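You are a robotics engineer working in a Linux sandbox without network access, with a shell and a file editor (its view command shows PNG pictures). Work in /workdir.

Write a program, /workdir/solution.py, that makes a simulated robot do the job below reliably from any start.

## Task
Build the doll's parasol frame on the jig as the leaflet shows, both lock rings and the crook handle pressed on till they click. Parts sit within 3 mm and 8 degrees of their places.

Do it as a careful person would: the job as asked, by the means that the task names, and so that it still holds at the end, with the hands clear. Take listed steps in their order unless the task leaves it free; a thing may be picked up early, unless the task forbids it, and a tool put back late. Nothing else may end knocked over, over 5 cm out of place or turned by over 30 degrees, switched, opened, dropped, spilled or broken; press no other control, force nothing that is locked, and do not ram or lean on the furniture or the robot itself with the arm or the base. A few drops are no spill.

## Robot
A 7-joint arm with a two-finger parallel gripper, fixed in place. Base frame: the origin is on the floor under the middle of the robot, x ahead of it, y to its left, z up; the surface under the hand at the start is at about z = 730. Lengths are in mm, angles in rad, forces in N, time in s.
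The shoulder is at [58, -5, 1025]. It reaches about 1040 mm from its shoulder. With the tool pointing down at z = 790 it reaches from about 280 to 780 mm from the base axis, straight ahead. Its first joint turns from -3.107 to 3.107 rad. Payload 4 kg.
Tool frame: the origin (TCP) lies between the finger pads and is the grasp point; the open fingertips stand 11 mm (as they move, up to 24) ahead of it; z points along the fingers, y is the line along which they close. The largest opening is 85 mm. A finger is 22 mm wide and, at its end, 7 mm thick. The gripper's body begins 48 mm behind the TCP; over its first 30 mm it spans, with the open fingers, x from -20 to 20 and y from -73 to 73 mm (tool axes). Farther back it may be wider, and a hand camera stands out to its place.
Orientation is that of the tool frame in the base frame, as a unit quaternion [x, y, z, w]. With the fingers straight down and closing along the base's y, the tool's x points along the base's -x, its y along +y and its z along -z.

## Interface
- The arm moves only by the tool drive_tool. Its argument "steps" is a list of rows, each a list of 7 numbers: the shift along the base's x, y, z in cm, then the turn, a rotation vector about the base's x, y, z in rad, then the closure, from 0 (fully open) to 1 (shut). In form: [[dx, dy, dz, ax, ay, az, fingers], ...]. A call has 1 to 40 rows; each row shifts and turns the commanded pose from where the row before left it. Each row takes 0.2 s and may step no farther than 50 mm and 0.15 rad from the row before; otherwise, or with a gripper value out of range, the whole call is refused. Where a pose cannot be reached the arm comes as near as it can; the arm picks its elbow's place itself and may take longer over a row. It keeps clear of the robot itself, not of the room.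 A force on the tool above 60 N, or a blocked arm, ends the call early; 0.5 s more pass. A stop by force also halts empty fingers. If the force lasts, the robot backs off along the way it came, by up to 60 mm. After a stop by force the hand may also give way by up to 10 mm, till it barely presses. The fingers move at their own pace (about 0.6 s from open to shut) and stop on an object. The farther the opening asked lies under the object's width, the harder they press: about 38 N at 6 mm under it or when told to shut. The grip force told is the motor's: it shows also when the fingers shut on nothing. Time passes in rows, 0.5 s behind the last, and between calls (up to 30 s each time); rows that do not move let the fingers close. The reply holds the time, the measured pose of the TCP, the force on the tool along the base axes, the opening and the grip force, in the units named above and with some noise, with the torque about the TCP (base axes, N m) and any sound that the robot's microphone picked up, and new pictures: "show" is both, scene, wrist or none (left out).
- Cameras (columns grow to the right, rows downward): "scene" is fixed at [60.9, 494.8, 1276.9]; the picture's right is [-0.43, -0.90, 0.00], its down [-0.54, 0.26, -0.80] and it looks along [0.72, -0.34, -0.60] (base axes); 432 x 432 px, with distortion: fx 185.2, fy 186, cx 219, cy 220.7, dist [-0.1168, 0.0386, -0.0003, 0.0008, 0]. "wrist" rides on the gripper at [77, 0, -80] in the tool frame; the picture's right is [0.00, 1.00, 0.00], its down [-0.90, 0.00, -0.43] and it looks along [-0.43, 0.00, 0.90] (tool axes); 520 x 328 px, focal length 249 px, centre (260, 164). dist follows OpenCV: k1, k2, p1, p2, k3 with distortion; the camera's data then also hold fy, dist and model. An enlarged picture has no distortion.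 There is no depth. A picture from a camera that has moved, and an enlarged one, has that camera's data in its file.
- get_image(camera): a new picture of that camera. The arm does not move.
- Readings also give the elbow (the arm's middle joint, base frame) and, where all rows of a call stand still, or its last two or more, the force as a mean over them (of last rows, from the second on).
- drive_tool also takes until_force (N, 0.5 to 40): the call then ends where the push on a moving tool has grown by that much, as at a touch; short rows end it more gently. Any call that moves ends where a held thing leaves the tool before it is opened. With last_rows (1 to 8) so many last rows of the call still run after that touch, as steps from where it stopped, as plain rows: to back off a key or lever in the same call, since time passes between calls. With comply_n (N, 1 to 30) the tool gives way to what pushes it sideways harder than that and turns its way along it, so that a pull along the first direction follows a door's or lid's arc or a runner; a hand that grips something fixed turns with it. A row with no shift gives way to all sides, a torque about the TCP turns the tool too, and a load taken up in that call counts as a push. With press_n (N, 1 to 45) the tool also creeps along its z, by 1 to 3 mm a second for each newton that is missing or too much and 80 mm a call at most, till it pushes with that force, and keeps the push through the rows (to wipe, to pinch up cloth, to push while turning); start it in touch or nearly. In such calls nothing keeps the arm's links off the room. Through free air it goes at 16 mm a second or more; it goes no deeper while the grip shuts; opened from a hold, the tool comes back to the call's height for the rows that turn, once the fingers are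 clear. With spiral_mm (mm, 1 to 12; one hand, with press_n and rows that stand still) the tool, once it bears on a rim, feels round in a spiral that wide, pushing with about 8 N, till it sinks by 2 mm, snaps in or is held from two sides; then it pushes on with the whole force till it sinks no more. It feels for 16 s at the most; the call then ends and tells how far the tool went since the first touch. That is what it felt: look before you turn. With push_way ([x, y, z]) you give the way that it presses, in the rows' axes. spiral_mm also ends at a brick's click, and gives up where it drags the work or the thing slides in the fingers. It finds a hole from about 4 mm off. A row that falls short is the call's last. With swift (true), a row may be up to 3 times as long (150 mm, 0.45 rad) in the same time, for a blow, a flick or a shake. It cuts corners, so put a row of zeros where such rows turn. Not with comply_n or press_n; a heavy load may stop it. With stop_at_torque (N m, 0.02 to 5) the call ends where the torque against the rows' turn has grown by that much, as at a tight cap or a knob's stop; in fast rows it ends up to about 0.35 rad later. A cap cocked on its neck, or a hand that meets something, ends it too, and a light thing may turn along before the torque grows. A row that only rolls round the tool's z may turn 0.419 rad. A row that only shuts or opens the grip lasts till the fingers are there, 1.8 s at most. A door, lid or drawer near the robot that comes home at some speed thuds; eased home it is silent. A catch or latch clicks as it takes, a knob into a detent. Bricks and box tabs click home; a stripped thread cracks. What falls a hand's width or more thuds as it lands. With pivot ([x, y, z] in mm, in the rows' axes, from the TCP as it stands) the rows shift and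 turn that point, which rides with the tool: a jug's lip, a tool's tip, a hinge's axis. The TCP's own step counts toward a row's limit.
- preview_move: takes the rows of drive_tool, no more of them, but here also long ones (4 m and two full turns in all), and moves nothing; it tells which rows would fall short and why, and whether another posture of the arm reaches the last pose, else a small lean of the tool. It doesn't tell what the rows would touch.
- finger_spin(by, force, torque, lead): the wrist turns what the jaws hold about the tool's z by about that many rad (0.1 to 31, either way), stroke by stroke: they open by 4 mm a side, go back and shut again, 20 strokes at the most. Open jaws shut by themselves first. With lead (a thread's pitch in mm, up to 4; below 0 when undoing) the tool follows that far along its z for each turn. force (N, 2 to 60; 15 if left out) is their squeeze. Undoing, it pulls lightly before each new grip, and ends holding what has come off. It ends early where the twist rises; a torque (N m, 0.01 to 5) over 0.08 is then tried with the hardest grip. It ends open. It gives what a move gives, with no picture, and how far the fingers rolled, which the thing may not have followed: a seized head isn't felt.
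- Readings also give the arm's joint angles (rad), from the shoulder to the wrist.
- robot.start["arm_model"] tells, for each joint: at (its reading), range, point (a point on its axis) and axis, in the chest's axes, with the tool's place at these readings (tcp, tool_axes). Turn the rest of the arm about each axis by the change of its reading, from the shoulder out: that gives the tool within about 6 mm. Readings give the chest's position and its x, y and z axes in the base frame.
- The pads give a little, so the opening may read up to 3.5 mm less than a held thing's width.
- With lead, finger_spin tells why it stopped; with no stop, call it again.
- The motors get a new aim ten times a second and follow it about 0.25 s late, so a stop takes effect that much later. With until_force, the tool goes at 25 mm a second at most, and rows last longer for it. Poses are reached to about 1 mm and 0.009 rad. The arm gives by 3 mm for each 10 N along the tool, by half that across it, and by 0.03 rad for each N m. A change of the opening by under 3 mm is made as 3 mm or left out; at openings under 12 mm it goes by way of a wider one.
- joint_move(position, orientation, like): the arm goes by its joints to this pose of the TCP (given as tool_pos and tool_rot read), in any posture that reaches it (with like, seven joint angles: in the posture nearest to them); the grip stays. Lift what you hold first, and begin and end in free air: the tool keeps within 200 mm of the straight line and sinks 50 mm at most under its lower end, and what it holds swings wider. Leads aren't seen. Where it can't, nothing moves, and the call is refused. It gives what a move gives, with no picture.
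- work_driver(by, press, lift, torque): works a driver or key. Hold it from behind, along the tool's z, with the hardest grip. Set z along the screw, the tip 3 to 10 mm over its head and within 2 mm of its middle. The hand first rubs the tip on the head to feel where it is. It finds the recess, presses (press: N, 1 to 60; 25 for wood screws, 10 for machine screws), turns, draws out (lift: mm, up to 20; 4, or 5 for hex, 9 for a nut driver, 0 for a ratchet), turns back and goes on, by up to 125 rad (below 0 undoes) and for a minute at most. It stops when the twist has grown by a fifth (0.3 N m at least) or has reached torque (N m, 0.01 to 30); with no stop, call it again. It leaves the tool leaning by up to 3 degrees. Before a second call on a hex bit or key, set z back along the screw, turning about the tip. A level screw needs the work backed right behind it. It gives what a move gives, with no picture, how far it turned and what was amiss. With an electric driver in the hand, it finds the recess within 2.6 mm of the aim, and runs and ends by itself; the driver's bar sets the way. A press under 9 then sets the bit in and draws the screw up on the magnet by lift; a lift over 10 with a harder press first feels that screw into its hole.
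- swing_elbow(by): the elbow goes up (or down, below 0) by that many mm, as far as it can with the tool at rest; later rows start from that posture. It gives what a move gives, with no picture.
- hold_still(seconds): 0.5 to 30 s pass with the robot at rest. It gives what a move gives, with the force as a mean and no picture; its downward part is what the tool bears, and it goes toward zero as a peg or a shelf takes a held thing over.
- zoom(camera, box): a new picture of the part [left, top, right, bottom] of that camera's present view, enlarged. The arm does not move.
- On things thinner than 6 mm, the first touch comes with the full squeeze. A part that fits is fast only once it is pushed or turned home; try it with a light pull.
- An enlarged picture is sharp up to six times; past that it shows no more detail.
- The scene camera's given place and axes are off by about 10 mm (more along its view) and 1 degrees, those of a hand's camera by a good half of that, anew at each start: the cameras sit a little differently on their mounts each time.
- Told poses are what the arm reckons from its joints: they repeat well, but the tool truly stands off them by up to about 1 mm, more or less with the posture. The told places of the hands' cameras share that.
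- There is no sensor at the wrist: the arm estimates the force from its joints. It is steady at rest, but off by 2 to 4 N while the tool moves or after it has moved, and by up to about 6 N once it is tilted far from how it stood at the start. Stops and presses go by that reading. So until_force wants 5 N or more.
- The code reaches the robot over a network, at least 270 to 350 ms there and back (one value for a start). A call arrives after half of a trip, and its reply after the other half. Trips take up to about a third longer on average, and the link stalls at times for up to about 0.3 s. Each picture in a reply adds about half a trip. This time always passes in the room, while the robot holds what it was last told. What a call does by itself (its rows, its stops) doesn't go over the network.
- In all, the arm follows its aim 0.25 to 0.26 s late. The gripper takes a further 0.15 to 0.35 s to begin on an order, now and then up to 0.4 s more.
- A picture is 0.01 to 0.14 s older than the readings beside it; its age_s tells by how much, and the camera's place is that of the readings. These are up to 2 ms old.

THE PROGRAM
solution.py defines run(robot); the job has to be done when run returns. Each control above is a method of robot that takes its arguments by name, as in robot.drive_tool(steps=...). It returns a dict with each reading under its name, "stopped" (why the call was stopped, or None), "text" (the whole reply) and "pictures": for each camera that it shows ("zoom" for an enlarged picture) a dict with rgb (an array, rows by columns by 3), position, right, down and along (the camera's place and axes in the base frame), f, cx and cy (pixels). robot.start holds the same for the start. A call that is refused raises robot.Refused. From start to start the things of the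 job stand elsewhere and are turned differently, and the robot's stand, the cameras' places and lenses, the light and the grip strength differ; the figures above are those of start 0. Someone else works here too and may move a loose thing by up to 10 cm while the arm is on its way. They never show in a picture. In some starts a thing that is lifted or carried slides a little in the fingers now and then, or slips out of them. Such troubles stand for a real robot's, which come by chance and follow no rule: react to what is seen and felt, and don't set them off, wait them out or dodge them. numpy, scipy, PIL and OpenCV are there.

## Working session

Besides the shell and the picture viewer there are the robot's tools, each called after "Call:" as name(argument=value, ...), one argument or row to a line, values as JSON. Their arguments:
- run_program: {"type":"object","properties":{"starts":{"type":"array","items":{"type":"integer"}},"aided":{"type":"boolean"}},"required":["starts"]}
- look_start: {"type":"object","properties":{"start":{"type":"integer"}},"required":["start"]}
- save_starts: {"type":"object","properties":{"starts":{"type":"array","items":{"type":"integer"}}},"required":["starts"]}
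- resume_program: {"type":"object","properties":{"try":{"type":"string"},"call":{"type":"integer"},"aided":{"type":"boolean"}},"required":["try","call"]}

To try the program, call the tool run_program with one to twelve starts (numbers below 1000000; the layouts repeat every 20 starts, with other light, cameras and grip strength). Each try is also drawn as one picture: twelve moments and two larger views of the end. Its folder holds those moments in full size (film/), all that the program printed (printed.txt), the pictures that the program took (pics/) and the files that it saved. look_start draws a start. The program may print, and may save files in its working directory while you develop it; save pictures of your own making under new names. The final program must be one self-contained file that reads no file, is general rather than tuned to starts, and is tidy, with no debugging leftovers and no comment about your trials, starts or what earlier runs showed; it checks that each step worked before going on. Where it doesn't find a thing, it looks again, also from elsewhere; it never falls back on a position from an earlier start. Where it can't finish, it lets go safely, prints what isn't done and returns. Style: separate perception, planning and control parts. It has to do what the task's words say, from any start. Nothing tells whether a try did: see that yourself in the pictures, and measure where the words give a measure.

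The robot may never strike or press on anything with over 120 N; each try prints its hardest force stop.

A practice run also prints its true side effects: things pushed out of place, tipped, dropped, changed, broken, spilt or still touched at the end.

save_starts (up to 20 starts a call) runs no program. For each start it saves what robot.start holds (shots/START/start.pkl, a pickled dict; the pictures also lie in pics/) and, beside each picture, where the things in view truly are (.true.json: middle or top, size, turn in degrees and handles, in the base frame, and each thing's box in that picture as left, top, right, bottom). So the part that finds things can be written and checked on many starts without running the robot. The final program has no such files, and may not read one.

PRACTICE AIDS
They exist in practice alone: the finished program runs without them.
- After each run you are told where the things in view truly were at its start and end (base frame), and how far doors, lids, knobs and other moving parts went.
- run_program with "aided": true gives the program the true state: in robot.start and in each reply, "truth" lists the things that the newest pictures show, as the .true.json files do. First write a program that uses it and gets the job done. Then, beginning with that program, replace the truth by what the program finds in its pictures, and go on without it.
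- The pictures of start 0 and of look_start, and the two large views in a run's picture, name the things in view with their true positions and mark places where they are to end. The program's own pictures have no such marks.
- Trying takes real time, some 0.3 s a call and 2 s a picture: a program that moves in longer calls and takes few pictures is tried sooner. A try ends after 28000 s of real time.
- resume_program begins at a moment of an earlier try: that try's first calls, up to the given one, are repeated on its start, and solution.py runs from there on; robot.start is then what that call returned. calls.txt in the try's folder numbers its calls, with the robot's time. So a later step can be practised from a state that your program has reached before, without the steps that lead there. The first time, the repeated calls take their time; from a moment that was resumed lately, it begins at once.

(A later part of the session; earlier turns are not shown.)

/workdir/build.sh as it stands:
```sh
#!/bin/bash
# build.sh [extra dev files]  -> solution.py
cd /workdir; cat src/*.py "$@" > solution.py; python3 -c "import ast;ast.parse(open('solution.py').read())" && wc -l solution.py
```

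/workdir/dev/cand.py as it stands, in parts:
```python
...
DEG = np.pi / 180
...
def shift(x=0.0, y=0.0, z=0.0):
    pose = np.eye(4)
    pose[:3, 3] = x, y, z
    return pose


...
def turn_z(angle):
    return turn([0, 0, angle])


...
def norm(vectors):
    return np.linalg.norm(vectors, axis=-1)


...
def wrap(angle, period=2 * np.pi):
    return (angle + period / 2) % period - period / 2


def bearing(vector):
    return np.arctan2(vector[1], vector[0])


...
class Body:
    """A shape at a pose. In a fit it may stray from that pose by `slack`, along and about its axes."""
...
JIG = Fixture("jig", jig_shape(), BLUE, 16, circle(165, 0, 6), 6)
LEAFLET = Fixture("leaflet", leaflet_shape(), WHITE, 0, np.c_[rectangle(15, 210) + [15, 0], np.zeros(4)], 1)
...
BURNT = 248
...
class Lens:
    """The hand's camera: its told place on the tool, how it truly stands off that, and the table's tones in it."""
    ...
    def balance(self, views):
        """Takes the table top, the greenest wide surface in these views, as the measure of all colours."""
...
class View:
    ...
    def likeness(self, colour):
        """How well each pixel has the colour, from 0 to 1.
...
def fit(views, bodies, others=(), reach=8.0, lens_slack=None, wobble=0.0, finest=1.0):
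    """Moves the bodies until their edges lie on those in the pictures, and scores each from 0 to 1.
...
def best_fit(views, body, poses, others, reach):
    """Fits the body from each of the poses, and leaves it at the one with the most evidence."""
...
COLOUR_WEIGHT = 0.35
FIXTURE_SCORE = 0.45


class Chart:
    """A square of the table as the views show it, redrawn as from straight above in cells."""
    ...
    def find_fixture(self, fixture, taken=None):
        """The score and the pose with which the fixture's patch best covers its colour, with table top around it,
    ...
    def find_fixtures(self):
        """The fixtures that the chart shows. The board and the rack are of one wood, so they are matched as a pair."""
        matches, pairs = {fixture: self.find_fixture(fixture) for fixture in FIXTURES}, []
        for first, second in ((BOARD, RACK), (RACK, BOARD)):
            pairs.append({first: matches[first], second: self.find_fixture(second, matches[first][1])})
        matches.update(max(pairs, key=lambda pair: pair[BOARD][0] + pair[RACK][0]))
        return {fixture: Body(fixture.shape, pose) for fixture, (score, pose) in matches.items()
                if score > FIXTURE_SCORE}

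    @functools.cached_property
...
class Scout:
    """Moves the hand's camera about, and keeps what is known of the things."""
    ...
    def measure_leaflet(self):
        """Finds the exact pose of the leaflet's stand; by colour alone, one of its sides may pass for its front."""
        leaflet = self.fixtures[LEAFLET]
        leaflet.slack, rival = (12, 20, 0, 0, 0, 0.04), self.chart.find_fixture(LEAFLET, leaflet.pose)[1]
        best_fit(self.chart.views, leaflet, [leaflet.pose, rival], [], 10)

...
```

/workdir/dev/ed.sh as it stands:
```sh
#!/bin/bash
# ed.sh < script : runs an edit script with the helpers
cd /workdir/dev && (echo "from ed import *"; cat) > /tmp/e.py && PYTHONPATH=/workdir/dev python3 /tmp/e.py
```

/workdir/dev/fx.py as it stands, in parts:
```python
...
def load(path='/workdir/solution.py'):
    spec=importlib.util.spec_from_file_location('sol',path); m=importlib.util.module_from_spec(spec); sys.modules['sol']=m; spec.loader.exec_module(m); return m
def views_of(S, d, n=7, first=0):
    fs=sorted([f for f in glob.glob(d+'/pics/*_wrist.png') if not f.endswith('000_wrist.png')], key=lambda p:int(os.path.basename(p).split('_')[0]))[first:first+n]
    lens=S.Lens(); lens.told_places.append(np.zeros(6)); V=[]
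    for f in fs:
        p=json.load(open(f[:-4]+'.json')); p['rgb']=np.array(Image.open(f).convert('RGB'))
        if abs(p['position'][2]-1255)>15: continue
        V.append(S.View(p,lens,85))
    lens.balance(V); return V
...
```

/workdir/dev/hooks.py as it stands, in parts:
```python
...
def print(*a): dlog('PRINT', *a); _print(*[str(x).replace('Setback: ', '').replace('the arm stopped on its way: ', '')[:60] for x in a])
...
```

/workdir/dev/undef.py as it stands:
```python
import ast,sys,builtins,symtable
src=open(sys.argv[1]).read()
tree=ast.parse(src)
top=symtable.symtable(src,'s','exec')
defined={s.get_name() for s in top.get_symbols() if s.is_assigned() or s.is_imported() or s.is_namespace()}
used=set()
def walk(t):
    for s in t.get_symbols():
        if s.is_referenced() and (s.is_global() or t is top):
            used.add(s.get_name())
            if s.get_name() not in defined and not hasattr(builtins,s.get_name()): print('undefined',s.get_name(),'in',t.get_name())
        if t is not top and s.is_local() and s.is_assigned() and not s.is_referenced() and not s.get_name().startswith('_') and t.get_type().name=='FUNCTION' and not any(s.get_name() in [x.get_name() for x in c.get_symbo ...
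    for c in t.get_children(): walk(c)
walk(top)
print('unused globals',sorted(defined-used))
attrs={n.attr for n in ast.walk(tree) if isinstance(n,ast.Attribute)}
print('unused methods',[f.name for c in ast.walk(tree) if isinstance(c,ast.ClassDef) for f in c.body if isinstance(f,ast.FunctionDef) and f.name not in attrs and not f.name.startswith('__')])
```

View /workdir/dev/s.png

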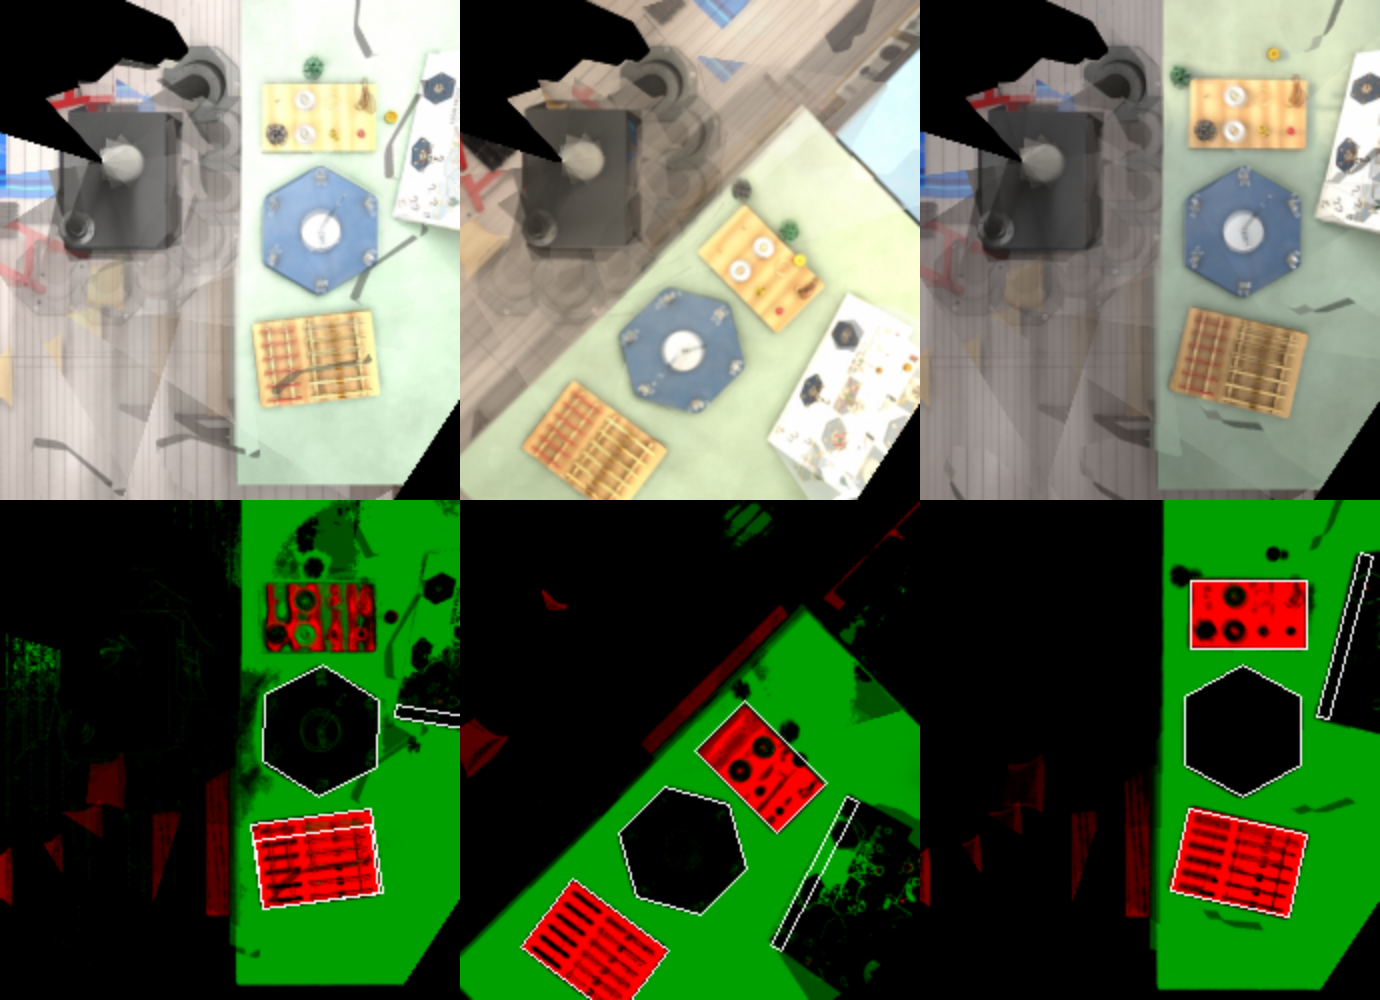

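```bash
cd /workdir && dev/ed.sh <<'E'
sub(P, '''            burnt = self.rgb[..., 0] > BURNT
''', '''            glare = self.rgb[..., 1] > BURNT
            burnt = (self.rgb[..., 0] > BURNT) * (1 + 0.4 * glare)
''')
sub(P, '''[(self.rgb[..., 1] > BURNT) & (brightness''', '''[glare & (brightness''')
sub(S, '''        leaflet.slack, rival = (12, 20, 0, 0, 0, 0.04), self.chart.find_fixture(LEAFLET, leaflet.pose)[1]
        best_fit(self.chart.views, leaflet, [leaflet.pose, rival], [], 10)
''', '''        leaflet.slack = (12, 20, 0, 0, 0, 0.04)
        fronts = [leaflet.pose @ shift(210, -side * along) @ turn_z(side * angle * DEG)
                  for side in (1, -1) for along in range(160, 241, 16) for angle in (87, 93)]
        best_fit(self.chart.views, leaflet, [leaflet.pose, *fronts], [], 10)
''')
E
cat src/*.py > dev/cand.py
cat > dev/svy.py <<'E'
import sys,time,types; sys.path.insert(0,'/workdir/dev')
from fx import *
S=load('/workdir/dev/cand.py'); O=load('/workdir/dev/solution_079.py'); np.set_printoptions(precision=0,suppress=True)
ds=['079_start%d'%n for n in (510,485,508,519,539,537)]+['074_start%d'%n for n in (443,411,427,406,409,422)]+['037_start130']+[l.split()[0] for l in open('dev/fx.txt')]
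for d in ds[int(sys.argv[1])::2]:
    V=views_of(S,'runs/'+d); L=V[0].lens; Lo=O.Lens(); Lo.balance(views_of(O,'runs/'+d)); C=S.Chart(V,*S.WORKSPACE); f=C.find_fixtures()
    if len(f)<4: print(d,'MISSING',[x.name for x in f]); continue
    b,r=f[S.BOARD].pose,f[S.RACK].pose
    sb,sr=C.find_fixture(S.BOARD,r)[0],C.find_fixture(S.RACK,b)[0]; xb,xr=C.find_fixture(S.BOARD,b)[0],C.find_fixture(S.RACK,r)[0]
    jig=f[S.JIG]; jig.slack=(6,6,0,0,0,0.04); S.fit(V,[jig],reach=7,lens_slack=[6,6,10,0.012,0.012,0.012],wobble=0.4)
    lf=f[S.LEAFLET]; me=types.SimpleNamespace(fixtures=f,chart=C); side=C.find_fixture(S.LEAFLET,lf.pose)[1]
    t=time.process_time(); S.Scout.measure_leaflet(me); t=time.process_time()-t; p=lf.pose; sc=lf.score
    isside=abs(abs(S.wrap(S.bearing(side[:3,0])-S.bearing(p[:3,0])))-1.57)<0.2; off=-1
    if isside: lf.pose=side; S.Scout.measure_leaflet(me); off=S.norm(lf.pose[:2,3]-p[:2,3])
    print(d,int(d.split('start')[1])%20,'tone %.3f board %.2f rack %.2f margin %.2f leaf %.2f fromside %.0f cpu %.1f'%(np.abs(np.median(L.table_tones,0)-np.median(Lo.table_tones,0)).max(),sb,sr,sb+sr-xb-xr,sc,off,t),'%.0f %.0f yaw %.0f'%(*p[:2,3],np.degrees(S.bearing(p[:3,0]))),'ok' if S.bearing(r[:3,3])>S.bearing(b[:3,3])+0.6 else 'WRONG',flush=True)
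E
(timeout 570 python3 dev/svy.py 0 > dev/fx0.txt &  timeout 570 python3 dev/svy.py 1 > dev/fx1.txt; wait); cat dev/fx0.txt dev/fx1.txt > dev/svy.txt; wc -l < dev/svy.txt; grep -v ' ok' dev/svy.txt; sort -k4,4nr dev/svy.txt | head -3; echo; sort -k10,10n dev/svy.txt | head -2; echo; sort -k12,12n dev/svy.txt | head -3; echo;  sort -k14,14nr dev/svy.txt | head -4; awk '$14>=0{n++; if($14<8)k++} END{print k, "of", n, "recovered from the side edge"}' dev/svy.txt; awk '{k=$2; x[k]=x[k]" "$17; if(!(k in lo)||$17<lo[k])lo[k]=$17; if($17>hi[k])hi[k]=$17} END{for(k in lo) printf "%d:%d ", k, hi[k]-lo[k]; print ""}' dev/svy.txt
```

```text
105
074_start443 MISSING ['jig', 'board', 'rack']
079_start510 10 tone 0.152 board 0.62 rack 0.82 margin 0.39 leaf 0.66 fromside 241 cpu 0.5 783 -65 yaw 12 ok
074_start411 11 tone 0.019 board 0.78 rack 0.85 margin 0.39 leaf 0.64 fromside -1 cpu 0.9 626 522 yaw 29 ok
022_start1 1 tone 0.000 board 0.78 rack 0.77 margin 0.31 leaf 0.91 fromside -1 cpu 0.6 742 459 yaw 35 ok

074_start443 MISSING ['jig', 'board', 'rack']
039_start169 9 tone 0.000 board 0.67 rack 0.76 margin 0.26 leaf 0.83 fromside 0 cpu 0.7 800 -89 yaw 1 ok

074_start443 MISSING ['jig', 'board', 'rack']
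074_start411 11 tone 0.019 board 0.78 rack 0.85 margin 0.39 leaf 0.64 fromside -1 cpu 0.9 626 522 yaw 29 ok
032_start105 5 tone 0.000 board 0.83 rack 0.85 margin 0.44 leaf 0.66 fromside 0 cpu 0.8 784 -67 yaw 14 ok

045_start201 1 tone 0.000 board 0.81 rack 0.81 margin 0.39 leaf 0.90 fromside 901 cpu 0.9 737 465 yaw 36 ok
079_start510 10 tone 0.152 board 0.62 rack 0.82 margin 0.39 leaf 0.66 fromside 241 cpu 0.5 783 -65 yaw 12 ok
022_start2 2 tone 0.000 board 0.79 rack 0.81 margin 0.42 leaf 0.87 fromside 0 cpu 0.7 805 -59 yaw -6 ok
026_start14 14 tone 0.000 board 0.84 rack 0.84 margin 0.45 leaf 0.86 fromside 0 cpu 0.8 726 -77 yaw 2 ok
66 of 68 recovered from the side edge
0:0 0:0 1:5 2:3 3:6 4:6 5:2 6:3 7:7 8:2 9:1 10:2 11:7 12:12 13:2 14:2 15:6 16:4 17:3 18:2 19:0 
```

```bash
cd /workdir && python3 - <<'E'
import sys,types; sys.path.insert(0,'/workdir/dev')
from fx import *
S=load('/workdir/dev/cand.py'); np.set_printoptions(precision=2,suppress=True)
for d in ('074_start443','079_start443'):
    V=views_of(S,'runs/'+d); C=S.Chart(V,*S.WORKSPACE); s,p=C.find_fixture(S.LEAFLET); print(s,p[:2,3],np.degrees(S.bearing(p[:3,0])))
    jig=S.Body(S.JIG.shape,C.find_fixture(S.JIG)[1],(6,6,0,0,0,0.04)); S.fit(V,[jig],reach=7,lens_slack=[6,6,10,0.012,0.012,0.012],wobble=0.4)
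    lf=S.Body(S.LEAFLET.shape,p); S.Scout.measure_leaflet(types.SimpleNamespace(fixtures={S.LEAFLET:lf},chart=C)); print('  ',lf.score,lf.pose[:2,3],np.degrees(S.bearing(lf.pose[:3,0])))
    v=V[3]
    for x,y in ((445,150),(470,70),(480,200)): print('  ',v.rgb[y,x],[round(float(t[y,x]),2) for t in v.tint],v.likeness(S.WHITE)[y,x],v.likeness(S.TABLE_TOP)[y,x])
E
grep ' 3 tone' dev/svy.txt | head -1
```

```text
0.41673052 [725. 490.] 29.999999999999996
   0.782161757154657 [728.37 485.37] 28.85058319733185
   [141 185 197] [-0.08, 0.65, 0.19] 0.006495356 0.0
   [187 254 254] [0.38, 0.42, 0.22] 0.0017789588 0.0
   [184 251 255] [0.23, 0.31, 0.17] 0.08002607 1e-44
0.41463587 [725. 490.] 29.999999999999996
   0.7713795430402433 [728.63 485.79] 28.896909976050594
   [ 55  95 107] [-0.46, -0.05, 0.12] 4.925426e-05 1.8401484e-09
   [187 254 254] [0.37, 0.41, 0.22] 0.0018435256 0.0
   [195 255 255] [0.29, 0.46, 0.22] 0.0021831219 0.0
067_start283 3 tone 0.000 board 0.84 rack 0.84 margin 0.46 leaf 0.70 fromside 0 cpu 0.8 727 488 yaw 29 ok
```

```bash
cd /workdir && dev/ed.sh <<'E'
sub(F, '''FIXTURE_SCORE = 0.45
''', '''PATCH_SCORE = 0.35
FIXTURE_SCORE = 0.45
''')
sub(F, '''        return {fixture: Body(fixture.shape, pose) for fixture, (score, pose) in matches.items()
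                if score > FIXTURE_SCORE}
''', '''        return {fixture: Body(fixture.shape, pose) for fixture, (score, pose) in matches.items() if score > PATCH_SCORE}
''')
E
awk 'length>120' src/*.py; ./build.sh dev/hooks.py; rm -rf dev/src_080; cp -r src dev/src_080
```

```text
3044 solution.py
```

Call:
run_program(
  starts=[510,470,500,411],
  aided=true,
)

```text
start 510: the program ran to its end; ended at 920 s after 404 calls; force stops 0; side effects: none; picture: runs/080_start510/film.png
truly, at the start (base frame, mm): short black notch middle [442.0, -73.0, 754.0], turned -90.0 degrees; yellow stop sleeve middle [582.0, -73.0, 753.0], turned -90.0 degrees; tall green runner middle [533.0, -241.0, 752.0], turned -85.0 degrees; gold tip cup middle [730.0, -117.0, 736.0], turned 156.0 degrees; red collar middle [652.0, -73.0, 751.0], turned -90.0 degrees; long bamboo rib middle [601.0, 573.0, 760.0], turned -7.0 degrees; red stretcher middle [464.0, 589.0, 755.0], turned -7.0 degrees; long bamboo rib middle [598.0, 539.0, 760.0], turned -7.0 degrees; red stretcher middle [460.0, 555.0, 755.0], turned -7.0 degrees; long bamboo rib middle [594.0, 506.0, 760.0], turned -7.0 degrees; red stretcher middle [456.0, 521.0, 755.0], turned -7.0 degrees; long bamboo rib middle [590.0, 472.0, 760.0], turned -7.0 degrees; red stretcher middle [452.0, 488.0, 755.0], turned -7.0 degrees; long bamboo rib middle [586.0, 438.0, 760.0], turned -7.0 degrees; red stretcher middle [448.0, 454.0, 755.0], turned -7.0 degrees; long bamboo rib middle [582.0, 404.0, 760.0], turned -7.0 degrees
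truly, at the end (base frame, mm): short black notch middle [552.0, 170.0, 776.0], turned -91.0 degrees; tall green runner middle [552.0, 170.0, 832.0], turned -30.0 degrees; gold tip cup middle [552.0, 170.0, 896.0], turned -127.0 degrees; red collar middle [552.0, 170.0, 908.0], turned -74.0 degrees; long bamboo rib middle [476.0, 126.0, 778.0], turned -150.0 degrees; red stretcher middle [508.0, 145.0, 801.0], turned -150.0 degrees; long bamboo rib middle [476.0, 214.0, 778.0], turned 150.0 degrees; red stretcher middle [508.0, 195.0, 801.0], turned 150.0 degrees; long bamboo rib middle [552.0, 259.0, 778.0], turned 90.0 degrees; red stretcher middle [552.0, 220.0, 801.0], turned 90.0 degrees; long bamboo rib middle [629.0, 214.0, 778.0], turned 30.0 degrees; red stretcher middle [596.0, 195.0, 801.0], turned 30.0 degrees; long bamboo rib middle [629.0, 125.0, 778.0], turned -30.0 degrees; red stretcher middle [596.0, 144.0, 801.0], turned -29.0 degrees; long bamboo rib middle [552.0, 81.0, 778.0], turned -90.0 degrees; red stretcher middle [552.0, 119.0, 801.0], turned -90.0 degrees
The frame is built.

start 470: the program ran to its end; ended at 913 s after 404 calls; force stops 0; side effects: none; picture: runs/080_start470/film.png
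truly, at the start (base frame, mm): short black notch middle [442.0, -73.0, 754.0], turned -90.0 degrees; yellow stop sleeve middle [582.0, -73.0, 753.0], turned -90.0 degrees; tall green runner middle [533.0, -241.0, 752.0], turned -85.0 degrees; gold tip cup middle [730.0, -117.0, 736.0], turned 156.0 degrees; long bamboo rib middle [601.0, 573.0, 760.0], turned -7.0 degrees; red stretcher middle [463.0, 589.0, 755.0], turned -7.0 degrees; long bamboo rib middle [597.0, 540.0, 760.0], turned -7.0 degrees; red stretcher middle [460.0, 555.0, 755.0], turned -7.0 degrees; long bamboo rib middle [593.0, 506.0, 760.0], turned -7.0 degrees; red stretcher middle [456.0, 522.0, 755.0], turned -7.0 degrees; long bamboo rib middle [590.0, 472.0, 760.0], turned -7.0 degrees; red stretcher middle [452.0, 488.0, 755.0], turned -7.0 degrees; long bamboo rib middle [586.0, 438.0, 760.0], turned -7.0 degrees; red stretcher middle [448.0, 454.0, 755.0], turned -7.0 degrees; long bamboo rib middle [582.0, 405.0, 760.0], turned -7.0 degrees; red stretcher middle [444.0, 420.0, 755.0], turned -7.0 degrees
truly, at the end (base frame, mm): short black notch middle [552.0, 170.0, 776.0], turned -90.0 degrees; tall green runner middle [552.0, 170.0, 832.0], turned -30.0 degrees; gold tip cup middle [552.0, 171.0, 896.0], turned -128.0 degrees; red collar middle [552.0, 171.0, 908.0], turned -60.0 degrees; long bamboo rib middle [476.0, 127.0, 778.0], turned -150.0 degrees; red stretcher middle [508.0, 145.0, 801.0], turned -150.0 degrees; long bamboo rib middle [476.0, 215.0, 778.0], turned 150.0 degrees; red stretcher middle [508.0, 196.0, 801.0], turned 150.0 degrees; long bamboo rib middle [552.0, 258.0, 778.0], turned 90.0 degrees; red stretcher middle [552.0, 221.0, 801.0], turned 90.0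 degrees; long bamboo rib middle [629.0, 215.0, 778.0], turned 30.0 degrees; red stretcher middle [596.0, 196.0, 801.0], turned 30.0 degrees; long bamboo rib middle [630.0, 125.0, 778.0], turned -30.0 degrees; red stretcher middle [596.0, 145.0, 801.0], turned -30.0 degrees; long bamboo rib middle [552.0, 81.0, 778.0], turned -90.0 degrees; white lock ring middle [552.0, 170.0, 783.0], turned -75.0 degrees
The frame is built.

start 500: the program ran to its end; ended at 879 s after 376 calls; force stops 0; side effects: none; picture: runs/080_start500/film.png
truly, at the start (base frame, mm): short black notch middle [712.0, -259.0, 748.0], turned -159.0 degrees; yellow stop sleeve middle [582.0, -123.0, 753.0], turned -90.0 degrees; tall green runner middle [414.0, -267.0, 759.0], turned 167.0 degrees; gold tip cup middle [734.0, -183.0, 736.0], turned 130.0 degrees; red collar middle [652.0, -123.0, 751.0], turned -90.0 degrees; long bamboo rib middle [571.0, 515.0, 760.0], turned 5.0 degrees; red stretcher middle [433.0, 502.0, 755.0], turned 5.0 degrees; long bamboo rib middle [574.0, 481.0, 760.0], turned 5.0 degrees; red stretcher middle [436.0, 468.0, 755.0], turned 5.0 degrees; long bamboo rib middle [577.0, 447.0, 760.0], turned 5.0 degrees; red stretcher middle [439.0, 434.0, 755.0], turned 5.0 degrees; long bamboo rib middle [581.0, 413.0, 760.0], turned 5.0 degrees; red stretcher middle [442.0, 400.0, 755.0], turned 5.0 degrees; long bamboo rib middle [584.0, 379.0, 760.0], turned 5.0 degrees; red stretcher middle [446.0, 366.0, 755.0], turned 5.0 degrees; long bamboo rib middle [587.0, 346.0, 760.0], turned 5.0 degrees
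truly, at the end (base frame, mm): short black notch middle [552.0, 120.0, 776.0], turned 150.0 degrees; tall green runner middle [552.0, 120.0, 832.0], turned -150.0 degrees; gold tip cup middle [552.0, 120.0, 896.0], turned -170.0 degrees; red collar middle [553.0, 120.0, 908.0], turned -61.0 degrees; long bamboo rib middle [475.0, 75.0, 778.0], turned -150.0 degrees; red stretcher middle [509.0, 94.0, 801.0], turned -151.0 degrees; long bamboo rib middle [475.0, 165.0, 778.0], turned 150.0 degrees; red stretcher middle [508.0, 146.0, 801.0], turned 150.0 degrees; long bamboo rib middle [553.0, 209.0, 778.0], turned 90.0 degrees; red stretcher middle [552.0, 171.0, 801.0], turned 90.0 degrees; long bamboo rib middle [629.0, 165.0, 778.0], turned 30.0 degrees; red stretcher middle [596.0, 146.0, 801.0], turned 30.0 degrees; long bamboo rib middle [629.0, 76.0, 778.0], turned -30.0 degrees; red stretcher middle [596.0, 95.0, 801.0], turned -30.0 degrees; long bamboo rib middle [552.0, 32.0, 778.0], turned -90.0 degrees; white lock ring middle [552.0, 120.0, 783.0], turned -75.0 degrees
The frame is built.

start 411: the program ran to its end; ended at 1141 s after 470 calls; force stops 0; side effects: none; picture: runs/080_start411/film.png
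truly, at the start (base frame, mm): short black notch middle [454.0, 74.0, 742.0], turned -135.0 degrees; yellow stop sleeve middle [499.0, 325.0, 753.0], turned -45.0 degrees; tall green runner middle [575.0, 176.0, 752.0], turned -115.0 degrees; gold tip cup middle [598.0, 247.0, 748.0], turned -150.0 degrees; red collar middle [548.0, 374.0, 751.0], turned -45.0 degrees; long bamboo rib middle [74.0, 822.0, 760.0], turned 37.0 degrees; red stretcher middle [-37.0, 739.0, 755.0], turned 37.0 degrees; long bamboo rib middle [94.0, 795.0, 760.0], turned 37.0 degrees; red stretcher middle [-17.0, 712.0, 755.0], turned 37.0 degrees; long bamboo rib middle [114.0, 768.0, 760.0], turned 37.0 degrees; red stretcher middle [3.0, 684.0, 755.0], turned 37.0 degrees; long bamboo rib middle [135.0, 740.0, 760.0], turned 37.0 degrees; red stretcher middle [24.0, 657.0, 755.0], turned 37.0 degrees; long bamboo rib middle [155.0, 713.0, 760.0], turned 37.0 degrees; red stretcher middle [44.0, 630.0, 755.0], turned 37.0 degrees; long bamboo rib middle [175.0, 686.0, 760.0], turned 37.0 degrees
truly, at the end (base frame, mm): short black notch middle [306.0, 476.0, 776.0], turned -105.0 degrees; tall green runner middle [305.0, 476.0, 832.0], turned -45.0 degrees; gold tip cup middle [305.0, 475.0, 896.0], turned -121.0 degrees; red collar middle [305.0, 476.0, 908.0], turned -21.0 degrees; long bamboo rib middle [282.0, 391.0, 778.0], turned -105.0 degrees; red stretcher middle [291.0, 427.0, 801.0], turned -105.0 degrees; long bamboo rib middle [219.0, 452.0, 778.0], turned -165.0 degrees; red stretcher middle [256.0, 462.0, 801.0], turned -165.0 degrees; long bamboo rib middle [242.0, 539.0, 778.0], turned 135.0 degrees; red stretcher middle [270.0, 512.0, 801.0], turned 135.0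 degrees; long bamboo rib middle [328.0, 561.0, 778.0], turned 75.0 degrees; red stretcher middle [318.0, 524.0, 801.0], turned 75.0 degrees; long bamboo rib middle [391.0, 498.0, 778.0], turned 15.0 degrees; red stretcher middle [354.0, 488.0, 801.0], turned 15.0 degrees; long bamboo rib middle [368.0, 413.0, 778.0], turned -45.0 degrees; red stretcher middle [341.0, 441.0, 801.0], turned -45.0 degrees
stopped in row 6: the held thing left the tool; the commande
stopped in row 6: the held thing left the tool; the commande
The frame is built.
```

```bash
cd /workdir && diff -rq src dev/src_080; ./build.sh && python3 dev/undef.py solution.py | grep -v "unused local"; awk 'length>120' solution.py | wc -l; wc -l solution.py; cp solution.py dev/solution_080.py; grep -n "truth\|hook\b\|open(\|pickle\|imwrite" solution.py | head -30
```

```text
2917 solution.py
unused globals ['run']
unused methods []
0
2917 solution.py
362:    """Origin in the middle of the socket's mouth, the hook towards x."""
527:    """Grips over the hook, best with the camera where it sees the socket, across the shaft from any side,
528:    and, for a crook that lies flat, round both the shaft and the hook's end."""
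```

Call:
run_program(
  starts=[292,293,294,295,296,297,298],
)

```text
start 292: the program ran to its end; ended at 1101 s after 438 calls; force stops 0; side effects: none; picture: runs/081_start292/film.png
truly, at the start (base frame, mm): short black notch middle [532.0, 121.0, 742.0], turned -63.0 degrees; yellow stop sleeve middle [532.0, 350.0, 753.0], turned -43.0 degrees; tall green runner middle [606.0, 193.0, 752.0], turned -112.0 degrees; gold tip cup middle [588.0, 333.0, 748.0], turned 99.0 degrees; red collar middle [580.0, 402.0, 751.0], turned -43.0 degrees; long bamboo rib middle [75.0, 807.0, 760.0], turned 46.0 degrees; long bamboo rib middle [100.0, 783.0, 760.0], turned 46.0 degrees; long bamboo rib middle [124.0, 760.0, 760.0], turned 46.0 degrees; long bamboo rib middle [149.0, 736.0, 760.0], turned 46.0 degrees; long bamboo rib middle [173.0, 713.0, 760.0], turned 46.0 degrees; long bamboo rib middle [198.0, 689.0, 760.0], turned 46.0 degrees; white lock ring middle [485.0, 299.0, 752.0], turned -43.0 degrees; white lock ring middle [547.0, 242.0, 752.0], turned -43.0 degrees; crook handle middle [647.0, 340.0, 774.0], turned -43.0 degrees; hub board middle [540.0, 296.0, 743.0], turned -43.0 degrees; blue frame jig middle [341.0, 511.0, 830.0], turned -45.0 degrees
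truly, at the end (base frame, mm): short black notch middle [341.0, 511.0, 776.0], turned 14.0 degrees; tall green runner middle [341.0, 511.0, 832.0], turned -45.0 degrees; gold tip cup middle [340.0, 511.0, 896.0], turned 148.0 degrees; red collar middle [341.0, 511.0, 908.0], turned 0.0 degrees; long bamboo rib middle [318.0, 425.0, 778.0], turned -105.0 degrees; red stretcher middle [328.0, 462.0, 801.0], turned -105.0 degrees; long bamboo rib middle [256.0, 488.0, 778.0], turned -165.0 degrees; red stretcher middle [292.0, 497.0, 801.0], turned -165.0 degrees; long bamboo rib middle [279.0, 573.0, 778.0], turned 135.0 degrees; red stretcher middle [305.0, 547.0, 801.0], turned 135.0 degrees; long bamboo rib middle [363.0, 595.0, 778.0], turned 75.0 degrees; red stretcher middle [354.0, 559.0, 801.0], turned 76.0 degrees; long bamboo rib middle [427.0, 534.0, 778.0], turned 16.0 degrees; red stretcher middle [390.0, 523.0, 801.0], turned 15.0 degrees; long bamboo rib middle [404.0, 448.0, 778.0], turned -45.0 degrees; white lock ring middle [341.0, 511.0, 783.0], turned -16.0 degrees
Setback: the arm stopped on its way: stopped in row 6: the held thing left the tool; the commanded pose is now the measured one
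Setback: the arm stopped on its way: stopped in row 6: the held thing left the tool; the commanded pose is now the measured one
The frame is built.

start 293: the program ran to its end; ended at 1122 s after 457 calls; force stops 0; side effects: none; picture: runs/081_start293/film.png
truly, at the start (base frame, mm): short black notch middle [442.0, -73.0, 754.0], turned -90.0 degrees; yellow stop sleeve middle [582.0, -73.0, 753.0], turned -90.0 degrees; tall green runner middle [555.0, -233.0, 752.0], turned -32.0 degrees; gold tip cup middle [675.0, -247.0, 736.0], turned -117.0 degrees; long bamboo rib middle [587.0, 560.0, 760.0], turned -4.0 degrees; red stretcher middle [448.0, 570.0, 755.0], turned -4.0 degrees; long bamboo rib middle [584.0, 526.0, 760.0], turned -4.0 degrees; red stretcher middle [446.0, 536.0, 755.0], turned -4.0 degrees; long bamboo rib middle [582.0, 492.0, 760.0], turned -4.0 degrees; red stretcher middle [444.0, 503.0, 755.0], turned -4.0 degrees; long bamboo rib middle [579.0, 459.0, 760.0], turned -4.0 degrees; red stretcher middle [441.0, 469.0, 755.0], turned -4.0 degrees; long bamboo rib middle [577.0, 425.0, 760.0], turned -4.0 degrees; red stretcher middle [439.0, 435.0, 755.0], turned -4.0 degrees; long bamboo rib middle [574.0, 391.0, 760.0], turned -4.0 degrees; red stretcher middle [436.0, 401.0, 755.0], turned -4.0 degrees
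truly, at the end (base frame, mm): short black notch middle [552.0, 170.0, 776.0], turned -90.0 degrees; tall green runner middle [552.0, 170.0, 832.0], turned 30.0 degrees; gold tip cup middle [552.0, 171.0, 896.0], turned -67.0 degrees; red collar middle [552.0, 170.0, 908.0], turned -75.0 degrees; long bamboo rib middle [476.0, 126.0, 778.0], turned -150.0 degrees; red stretcher middle [508.0, 146.0, 801.0], turned -149.0 degrees; long bamboo rib middle [475.0, 215.0, 778.0], turned 150.0 degrees; long bamboo rib middle [552.0, 259.0, 778.0], turned 90.0 degrees; red stretcher middle [509.0, 196.0, 801.0], turned 150.0 degrees; long bamboo rib middle [628.0, 215.0, 778.0], turned 30.0 degrees; red stretcher middle [552.0, 221.0, 801.0], turned 90.0 degrees; long bamboo rib middle [630.0, 126.0, 778.0], turned -30.0 degrees; red stretcher middle [596.0, 196.0, 801.0], turned 30.0 degrees; long bamboo rib middle [553.0, 81.0, 778.0], turned -90.0 degrees; red stretcher middle [596.0, 145.0, 801.0], turned -30.0 degrees; white lock ring middle [552.0, 170.0, 783.0], turned -91.0 degrees
Setback: the arm stopped on its way: stopped in row 10: the held thing left the tool; the commanded pose is now the measured one
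Setback: the rib slipped out of the fingers
The frame is built.

start 294: the program ran to its end; ended at 822 s after 364 calls; force stops 0; side effects: none; picture: runs/081_start294/film.png
truly, at the start (base frame, mm): short black notch middle [461.0, -241.0, 742.0], turned 30.0 degrees; yellow stop sleeve middle [532.0, -73.0, 753.0], turned -90.0 degrees; tall green runner middle [596.0, -242.0, 752.0], turned 163.0 degrees; gold tip cup middle [367.0, -176.0, 748.0], turned -142.0 degrees; red collar middle [602.0, -73.0, 751.0], turned -90.0 degrees; long bamboo rib middle [559.0, 596.0, 760.0], turned 9.0 degrees; red stretcher middle [422.0, 573.0, 755.0], turned 9.0 degrees; long bamboo rib middle [565.0, 563.0, 760.0], turned 9.0 degrees; red stretcher middle [428.0, 540.0, 755.0], turned 9.0 degrees; long bamboo rib middle [570.0, 529.0, 760.0], turned 9.0 degrees; red stretcher middle [433.0, 506.0, 755.0], turned 9.0 degrees; long bamboo rib middle [576.0, 495.0, 760.0], turned 9.0 degrees; red stretcher middle [439.0, 473.0, 755.0], turned 9.0 degrees; long bamboo rib middle [581.0, 462.0, 760.0], turned 9.0 degrees; red stretcher middle [445.0, 439.0, 755.0], turned 9.0 degrees; long bamboo rib middle [587.0, 428.0, 760.0], turned 9.0 degrees
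truly, at the end (base frame, mm): short black notch middle [502.0, 170.0, 776.0], turned 32.0 degrees; tall green runner middle [502.0, 170.0, 832.0], turned -148.0 degrees; gold tip cup middle [502.0, 171.0, 896.0], turned -43.0 degrees; red collar middle [502.0, 171.0, 908.0], turned -46.0 degrees; long bamboo rib middle [425.0, 125.0, 778.0], turned -150.0 degrees; red stretcher middle [459.0, 144.0, 801.0], turned -150.0 degrees; long bamboo rib middle [425.0, 214.0, 778.0], turned 150.0 degrees; red stretcher middle [458.0, 194.0, 801.0], turned 150.0 degrees; long bamboo rib middle [501.0, 259.0, 778.0], turned 90.0 degrees; red stretcher middle [501.0, 221.0, 801.0], turned 90.0 degrees; long bamboo rib middle [578.0, 215.0, 778.0], turned 30.0 degrees; red stretcher middle [545.0, 196.0, 801.0], turned 29.0 degrees; long bamboo rib middle [579.0, 126.0, 778.0], turned -30.0 degrees; red stretcher middle [546.0, 146.0, 801.0], turned -31.0 degrees; long bamboo rib middle [502.0, 81.0, 778.0], turned -90.0 degrees; white lock ring middle [502.0, 170.0, 783.0], turned -91.0 degrees
The frame is built.

start 295: the program ran to its end; ended at 965 s after 404 calls; force stops 0; side effects: none; picture: runs/081_start295/film.png
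truly, at the start (base frame, mm): short black notch middle [435.0, 190.0, 754.0], turned -45.0 degrees; yellow stop sleeve middle [534.0, 289.0, 753.0], turned -45.0 degrees; tall green runner middle [726.0, 250.0, 752.0], turned 38.0 degrees; gold tip cup middle [573.0, 72.0, 736.0], turned 130.0 degrees; red collar middle [583.0, 339.0, 751.0], turned -45.0 degrees; long bamboo rib middle [90.0, 775.0, 760.0], turned 40.0 degrees; red stretcher middle [-17.0, 686.0, 755.0], turned 40.0 degrees; long bamboo rib middle [112.0, 749.0, 760.0], turned 40.0 degrees; red stretcher middle [5.0, 660.0, 755.0], turned 40.0 degrees; long bamboo rib middle [134.0, 723.0, 760.0], turned 40.0 degrees; red stretcher middle [27.0, 634.0, 755.0], turned 40.0 degrees; long bamboo rib middle [155.0, 696.0, 760.0], turned 40.0 degrees; red stretcher middle [48.0, 608.0, 755.0], turned 40.0 degrees; long bamboo rib middle [177.0, 670.0, 760.0], turned 40.0 degrees; red stretcher middle [70.0, 582.0, 755.0], turned 40.0 degrees; long bamboo rib middle [199.0, 644.0, 760.0], turned 40.0 degrees
truly, at the end (base frame, mm): tall green runner middle [341.0, 440.0, 832.0], turned 15.0 degrees; gold tip cup middle [341.0, 440.0, 896.0], turned -142.0 degrees; red collar middle [341.0, 440.0, 908.0], turned -17.0 degrees; long bamboo rib middle [317.0, 354.0, 778.0], turned -105.0 degrees; red stretcher middle [327.0, 391.0, 801.0], turned -105.0 degrees; long bamboo rib middle [255.0, 417.0, 778.0], turned -165.0 degrees; red stretcher middle [292.0, 427.0, 801.0], turned -165.0 degrees; long bamboo rib middle [278.0, 503.0, 778.0], turned 135.0 degrees; red stretcher middle [305.0, 476.0, 801.0], turned 134.0 degrees; long bamboo rib middle [364.0, 526.0, 778.0], turned 75.0 degrees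; red stretcher middle [354.0, 489.0, 801.0], turned 75.0 degrees; long bamboo rib middle [427.0, 464.0, 778.0], turned 15.0 degrees; red stretcher middle [389.0, 453.0, 801.0], turned 15.0 degrees; long bamboo rib middle [403.0, 377.0, 778.0], turned -45.0 degrees; white lock ring middle [341.0, 440.0, 783.0], turned -45.0 degrees; white lock ring middle [341.0, 440.0, 829.0], turned -13.0 degrees
The frame is built.

start 296: the program ran to its end; ended at 944 s after 400 calls; force stops 0; side effects: none; picture: runs/081_start296/film.png
truly, at the start (base frame, mm): short black notch middle [435.0, 261.0, 754.0], turned -45.0 degrees; tall green runner middle [639.0, 255.0, 758.0], turned -136.0 degrees; gold tip cup middle [390.0, 196.0, 736.0], turned 145.0 degrees; long bamboo rib middle [99.0, 825.0, 760.0], turned 35.0 degrees; red stretcher middle [-14.0, 745.0, 755.0], turned 35.0 degrees; long bamboo rib middle [119.0, 797.0, 760.0], turned 35.0 degrees; red stretcher middle [5.0, 717.0, 755.0], turned 35.0 degrees; long bamboo rib middle [138.0, 769.0, 760.0], turned 35.0 degrees; red stretcher middle [25.0, 689.0, 755.0], turned 35.0 degrees; long bamboo rib middle [158.0, 741.0, 760.0], turned 35.0 degrees; red stretcher middle [44.0, 662.0, 755.0], turned 35.0 degrees; long bamboo rib middle [177.0, 713.0, 760.0], turned 35.0 degrees; red stretcher middle [63.0, 634.0, 755.0], turned 35.0 degrees; long bamboo rib middle [197.0, 685.0, 760.0], turned 35.0 degrees; red stretcher middle [83.0, 606.0, 755.0], turned 35.0 degrees; white lock ring middle [484.0, 310.0, 752.0], turned -45.0 degrees
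truly, at the end (base frame, mm): tall green runner middle [341.0, 510.0, 832.0], turned -105.0 degrees; gold tip cup middle [341.0, 511.0, 896.0], turned -142.0 degrees; red collar middle [341.0, 511.0, 908.0], turned -15.0 degrees; long bamboo rib middle [318.0, 426.0, 778.0], turned -105.0 degrees; red stretcher middle [328.0, 462.0, 801.0], turned -106.0 degrees; long bamboo rib middle [256.0, 488.0, 778.0], turned -165.0 degrees; red stretcher middle [292.0, 497.0, 801.0], turned -166.0 degrees; long bamboo rib middle [278.0, 574.0, 778.0], turned 135.0 degrees; red stretcher middle [305.0, 546.0, 801.0], turned 135.0 degrees; long bamboo rib middle [364.0, 596.0, 778.0], turned 75.0 degrees; red stretcher middle [354.0, 560.0, 801.0], turned 75.0 degrees; long bamboo rib middle [427.0, 533.0, 778.0], turned 15.0 degrees; red stretcher middle [390.0, 523.0, 801.0], turned 15.0 degrees; long bamboo rib middle [403.0, 448.0, 778.0], turned -45.0 degrees; white lock ring middle [341.0, 511.0, 783.0], turned -29.0 degrees; white lock ring middle [341.0, 510.0, 829.0], turned -30.0 degrees
The frame is built.

start 297: the program ran to its end; ended at 1103 s after 449 calls; force stops 0; side effects: none; picture: runs/081_start297/film.png
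truly, at the start (base frame, mm): short black notch middle [609.0, 128.0, 742.0], turned -138.0 degrees; yellow stop sleeve middle [534.0, 289.0, 753.0], turned -45.0 degrees; tall green runner middle [494.0, 57.0, 759.0], turned 112.0 degrees; gold tip cup middle [593.0, 271.0, 748.0], turned 122.0 degrees; red collar middle [583.0, 339.0, 751.0], turned -45.0 degrees; long bamboo rib middle [89.0, 760.0, 760.0], turned 35.0 degrees; long bamboo rib middle [108.0, 733.0, 760.0], turned 35.0 degrees; long bamboo rib middle [128.0, 705.0, 760.0], turned 35.0 degrees; long bamboo rib middle [148.0, 677.0, 760.0], turned 35.0 degrees; long bamboo rib middle [167.0, 649.0, 760.0], turned 35.0 degrees; red stretcher middle [54.0, 569.0, 755.0], turned 35.0 degrees; long bamboo rib middle [187.0, 622.0, 760.0], turned 35.0 degrees; red stretcher middle [74.0, 541.0, 755.0], turned 35.0 degrees; white lock ring middle [484.0, 240.0, 752.0], turned -45.0 degrees; white lock ring middle [544.0, 180.0, 752.0], turned -45.0 degrees; crook handle middle [648.0, 274.0, 774.0], turned -45.0 degrees
truly, at the end (base frame, mm): tall green runner middle [341.0, 440.0, 832.0], turned 136.0 degrees; gold tip cup middle [340.0, 440.0, 896.0], turned 172.0 degrees; red collar middle [340.0, 440.0, 908.0], turned -1.0 degrees; long bamboo rib middle [317.0, 355.0, 778.0], turned -105.0 degrees; red stretcher middle [327.0, 392.0, 801.0], turned -106.0 degrees; long bamboo rib middle [255.0, 417.0, 778.0], turned -165.0 degrees; red stretcher middle [292.0, 426.0, 801.0], turned -165.0 degrees; long bamboo rib middle [277.0, 503.0, 778.0], turned 135.0 degrees; red stretcher middle [305.0, 475.0, 801.0], turned 135.0 degrees; long bamboo rib middle [364.0, 526.0, 778.0], turned 75.0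 degrees; red stretcher middle [354.0, 489.0, 801.0], turned 75.0 degrees; long bamboo rib middle [427.0, 463.0, 778.0], turned 15.0 degrees; red stretcher middle [390.0, 453.0, 801.0], turned 15.0 degrees; long bamboo rib middle [403.0, 377.0, 778.0], turned -45.0 degrees; white lock ring middle [341.0, 440.0, 783.0], turned -15.0 degrees; white lock ring middle [341.0, 440.0, 829.0], turned -14.0 degrees
Setback: the arm stopped on its way: stopped in row 12: the held thing left the tool; the commanded pose is now the measured one
Setback: the arm stopped on its way: stopped in row 6: the held thing left the tool; the commanded pose is now the measured one
The frame is built.

start 298: the program ran to its end; ended at 980 s after 418 calls; force stops 0; side effects: none; picture: runs/081_start298/film.png
truly, at the start (base frame, mm): short black notch middle [492.0, -73.0, 754.0], turned -90.0 degrees; yellow stop sleeve middle [632.0, -73.0, 753.0], turned -90.0 degrees; tall green runner middle [429.0, -160.0, 758.0], turned 47.0 degrees; gold tip cup middle [529.0, -276.0, 736.0], turned -96.0 degrees; red collar middle [702.0, -73.0, 751.0], turned -90.0 degrees; long bamboo rib middle [615.0, 585.0, 760.0], turned 2.0 degrees; red stretcher middle [476.0, 580.0, 755.0], turned 2.0 degrees; long bamboo rib middle [616.0, 551.0, 760.0], turned 2.0 degrees; red stretcher middle [478.0, 546.0, 755.0], turned 2.0 degrees; long bamboo rib middle [618.0, 517.0, 760.0], turned 2.0 degrees; red stretcher middle [479.0, 512.0, 755.0], turned 2.0 degrees; long bamboo rib middle [619.0, 483.0, 760.0], turned 2.0 degrees; red stretcher middle [480.0, 478.0, 755.0], turned 2.0 degrees; long bamboo rib middle [620.0, 449.0, 760.0], turned 2.0 degrees; red stretcher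 middle [481.0, 444.0, 755.0], turned 2.0 degrees; long bamboo rib middle [621.0, 415.0, 760.0], turned 2.0 degrees
truly, at the end (base frame, mm): short black notch middle [602.0, 171.0, 776.0], turned -90.0 degrees; tall green runner middle [602.0, 171.0, 832.0], turned -30.0 degrees; gold tip cup middle [602.0, 171.0, 896.0], turned -19.0 degrees; red collar middle [602.0, 171.0, 908.0], turned -60.0 degrees; long bamboo rib middle [524.0, 126.0, 778.0], turned -150.0 degrees; red stretcher middle [558.0, 145.0, 801.0], turned -151.0 degrees; long bamboo rib middle [525.0, 214.0, 778.0], turned 150.0 degrees; red stretcher middle [557.0, 196.0, 801.0], turned 150.0 degrees; long bamboo rib middle [602.0, 259.0, 778.0], turned 90.0 degrees; red stretcher middle [602.0, 221.0, 801.0], turned 90.0 degrees; long bamboo rib middle [679.0, 215.0, 778.0], turned 30.0 degrees; red stretcher middle [646.0, 196.0, 801.0], turned 30.0 degrees; long bamboo rib middle [679.0, 126.0, 778.0], turned -30.0 degrees; red stretcher middle [646.0, 145.0, 801.0], turned -30.0 degrees; long bamboo rib middle [601.0, 82.0, 778.0], turned -90.0 degrees; white lock ring middle [602.0, 171.0, 783.0], turned -76.0 degrees
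Setback: the arm stopped on its way: stopped in row 5: the held thing left the tool; the commanded pose is now the measured one
The frame is built.
```

```bash
cd /workdir && cat dev/ends.py; python3 dev/ends.py 081
```

```text
import sys,glob,os
from PIL import Image,ImageDraw
run=sys.argv[1]
ds=sorted(glob.glob(f'runs/{run}_start*'))
W,H=420,265
S=Image.new('RGB',(W*4,H*((len(ds)+1)//2)))
for i,d in enumerate(ds):
    z=sorted(glob.glob(d+'/pics/*_zoom.png'),key=lambda p:int(os.path.basename(p).split('_')[0]))[-1]
    a=Image.open(z).convert('RGB'); a.thumbnail((W,H))
    f=Image.open(d+'/film.png').convert('RGB').crop((640,600,1280,1000)); f.thumbnail((W,H))
    x,y=(i%2)*2*W,(i//2)*H
    S.paste(a,(x,y)); S.paste(f,(x+W,y)); ImageDraw.Draw(S).text((x+3,y+3),d.split('/')[-1],fill=(255,255,0))
S.save('dev/ends.png')
```

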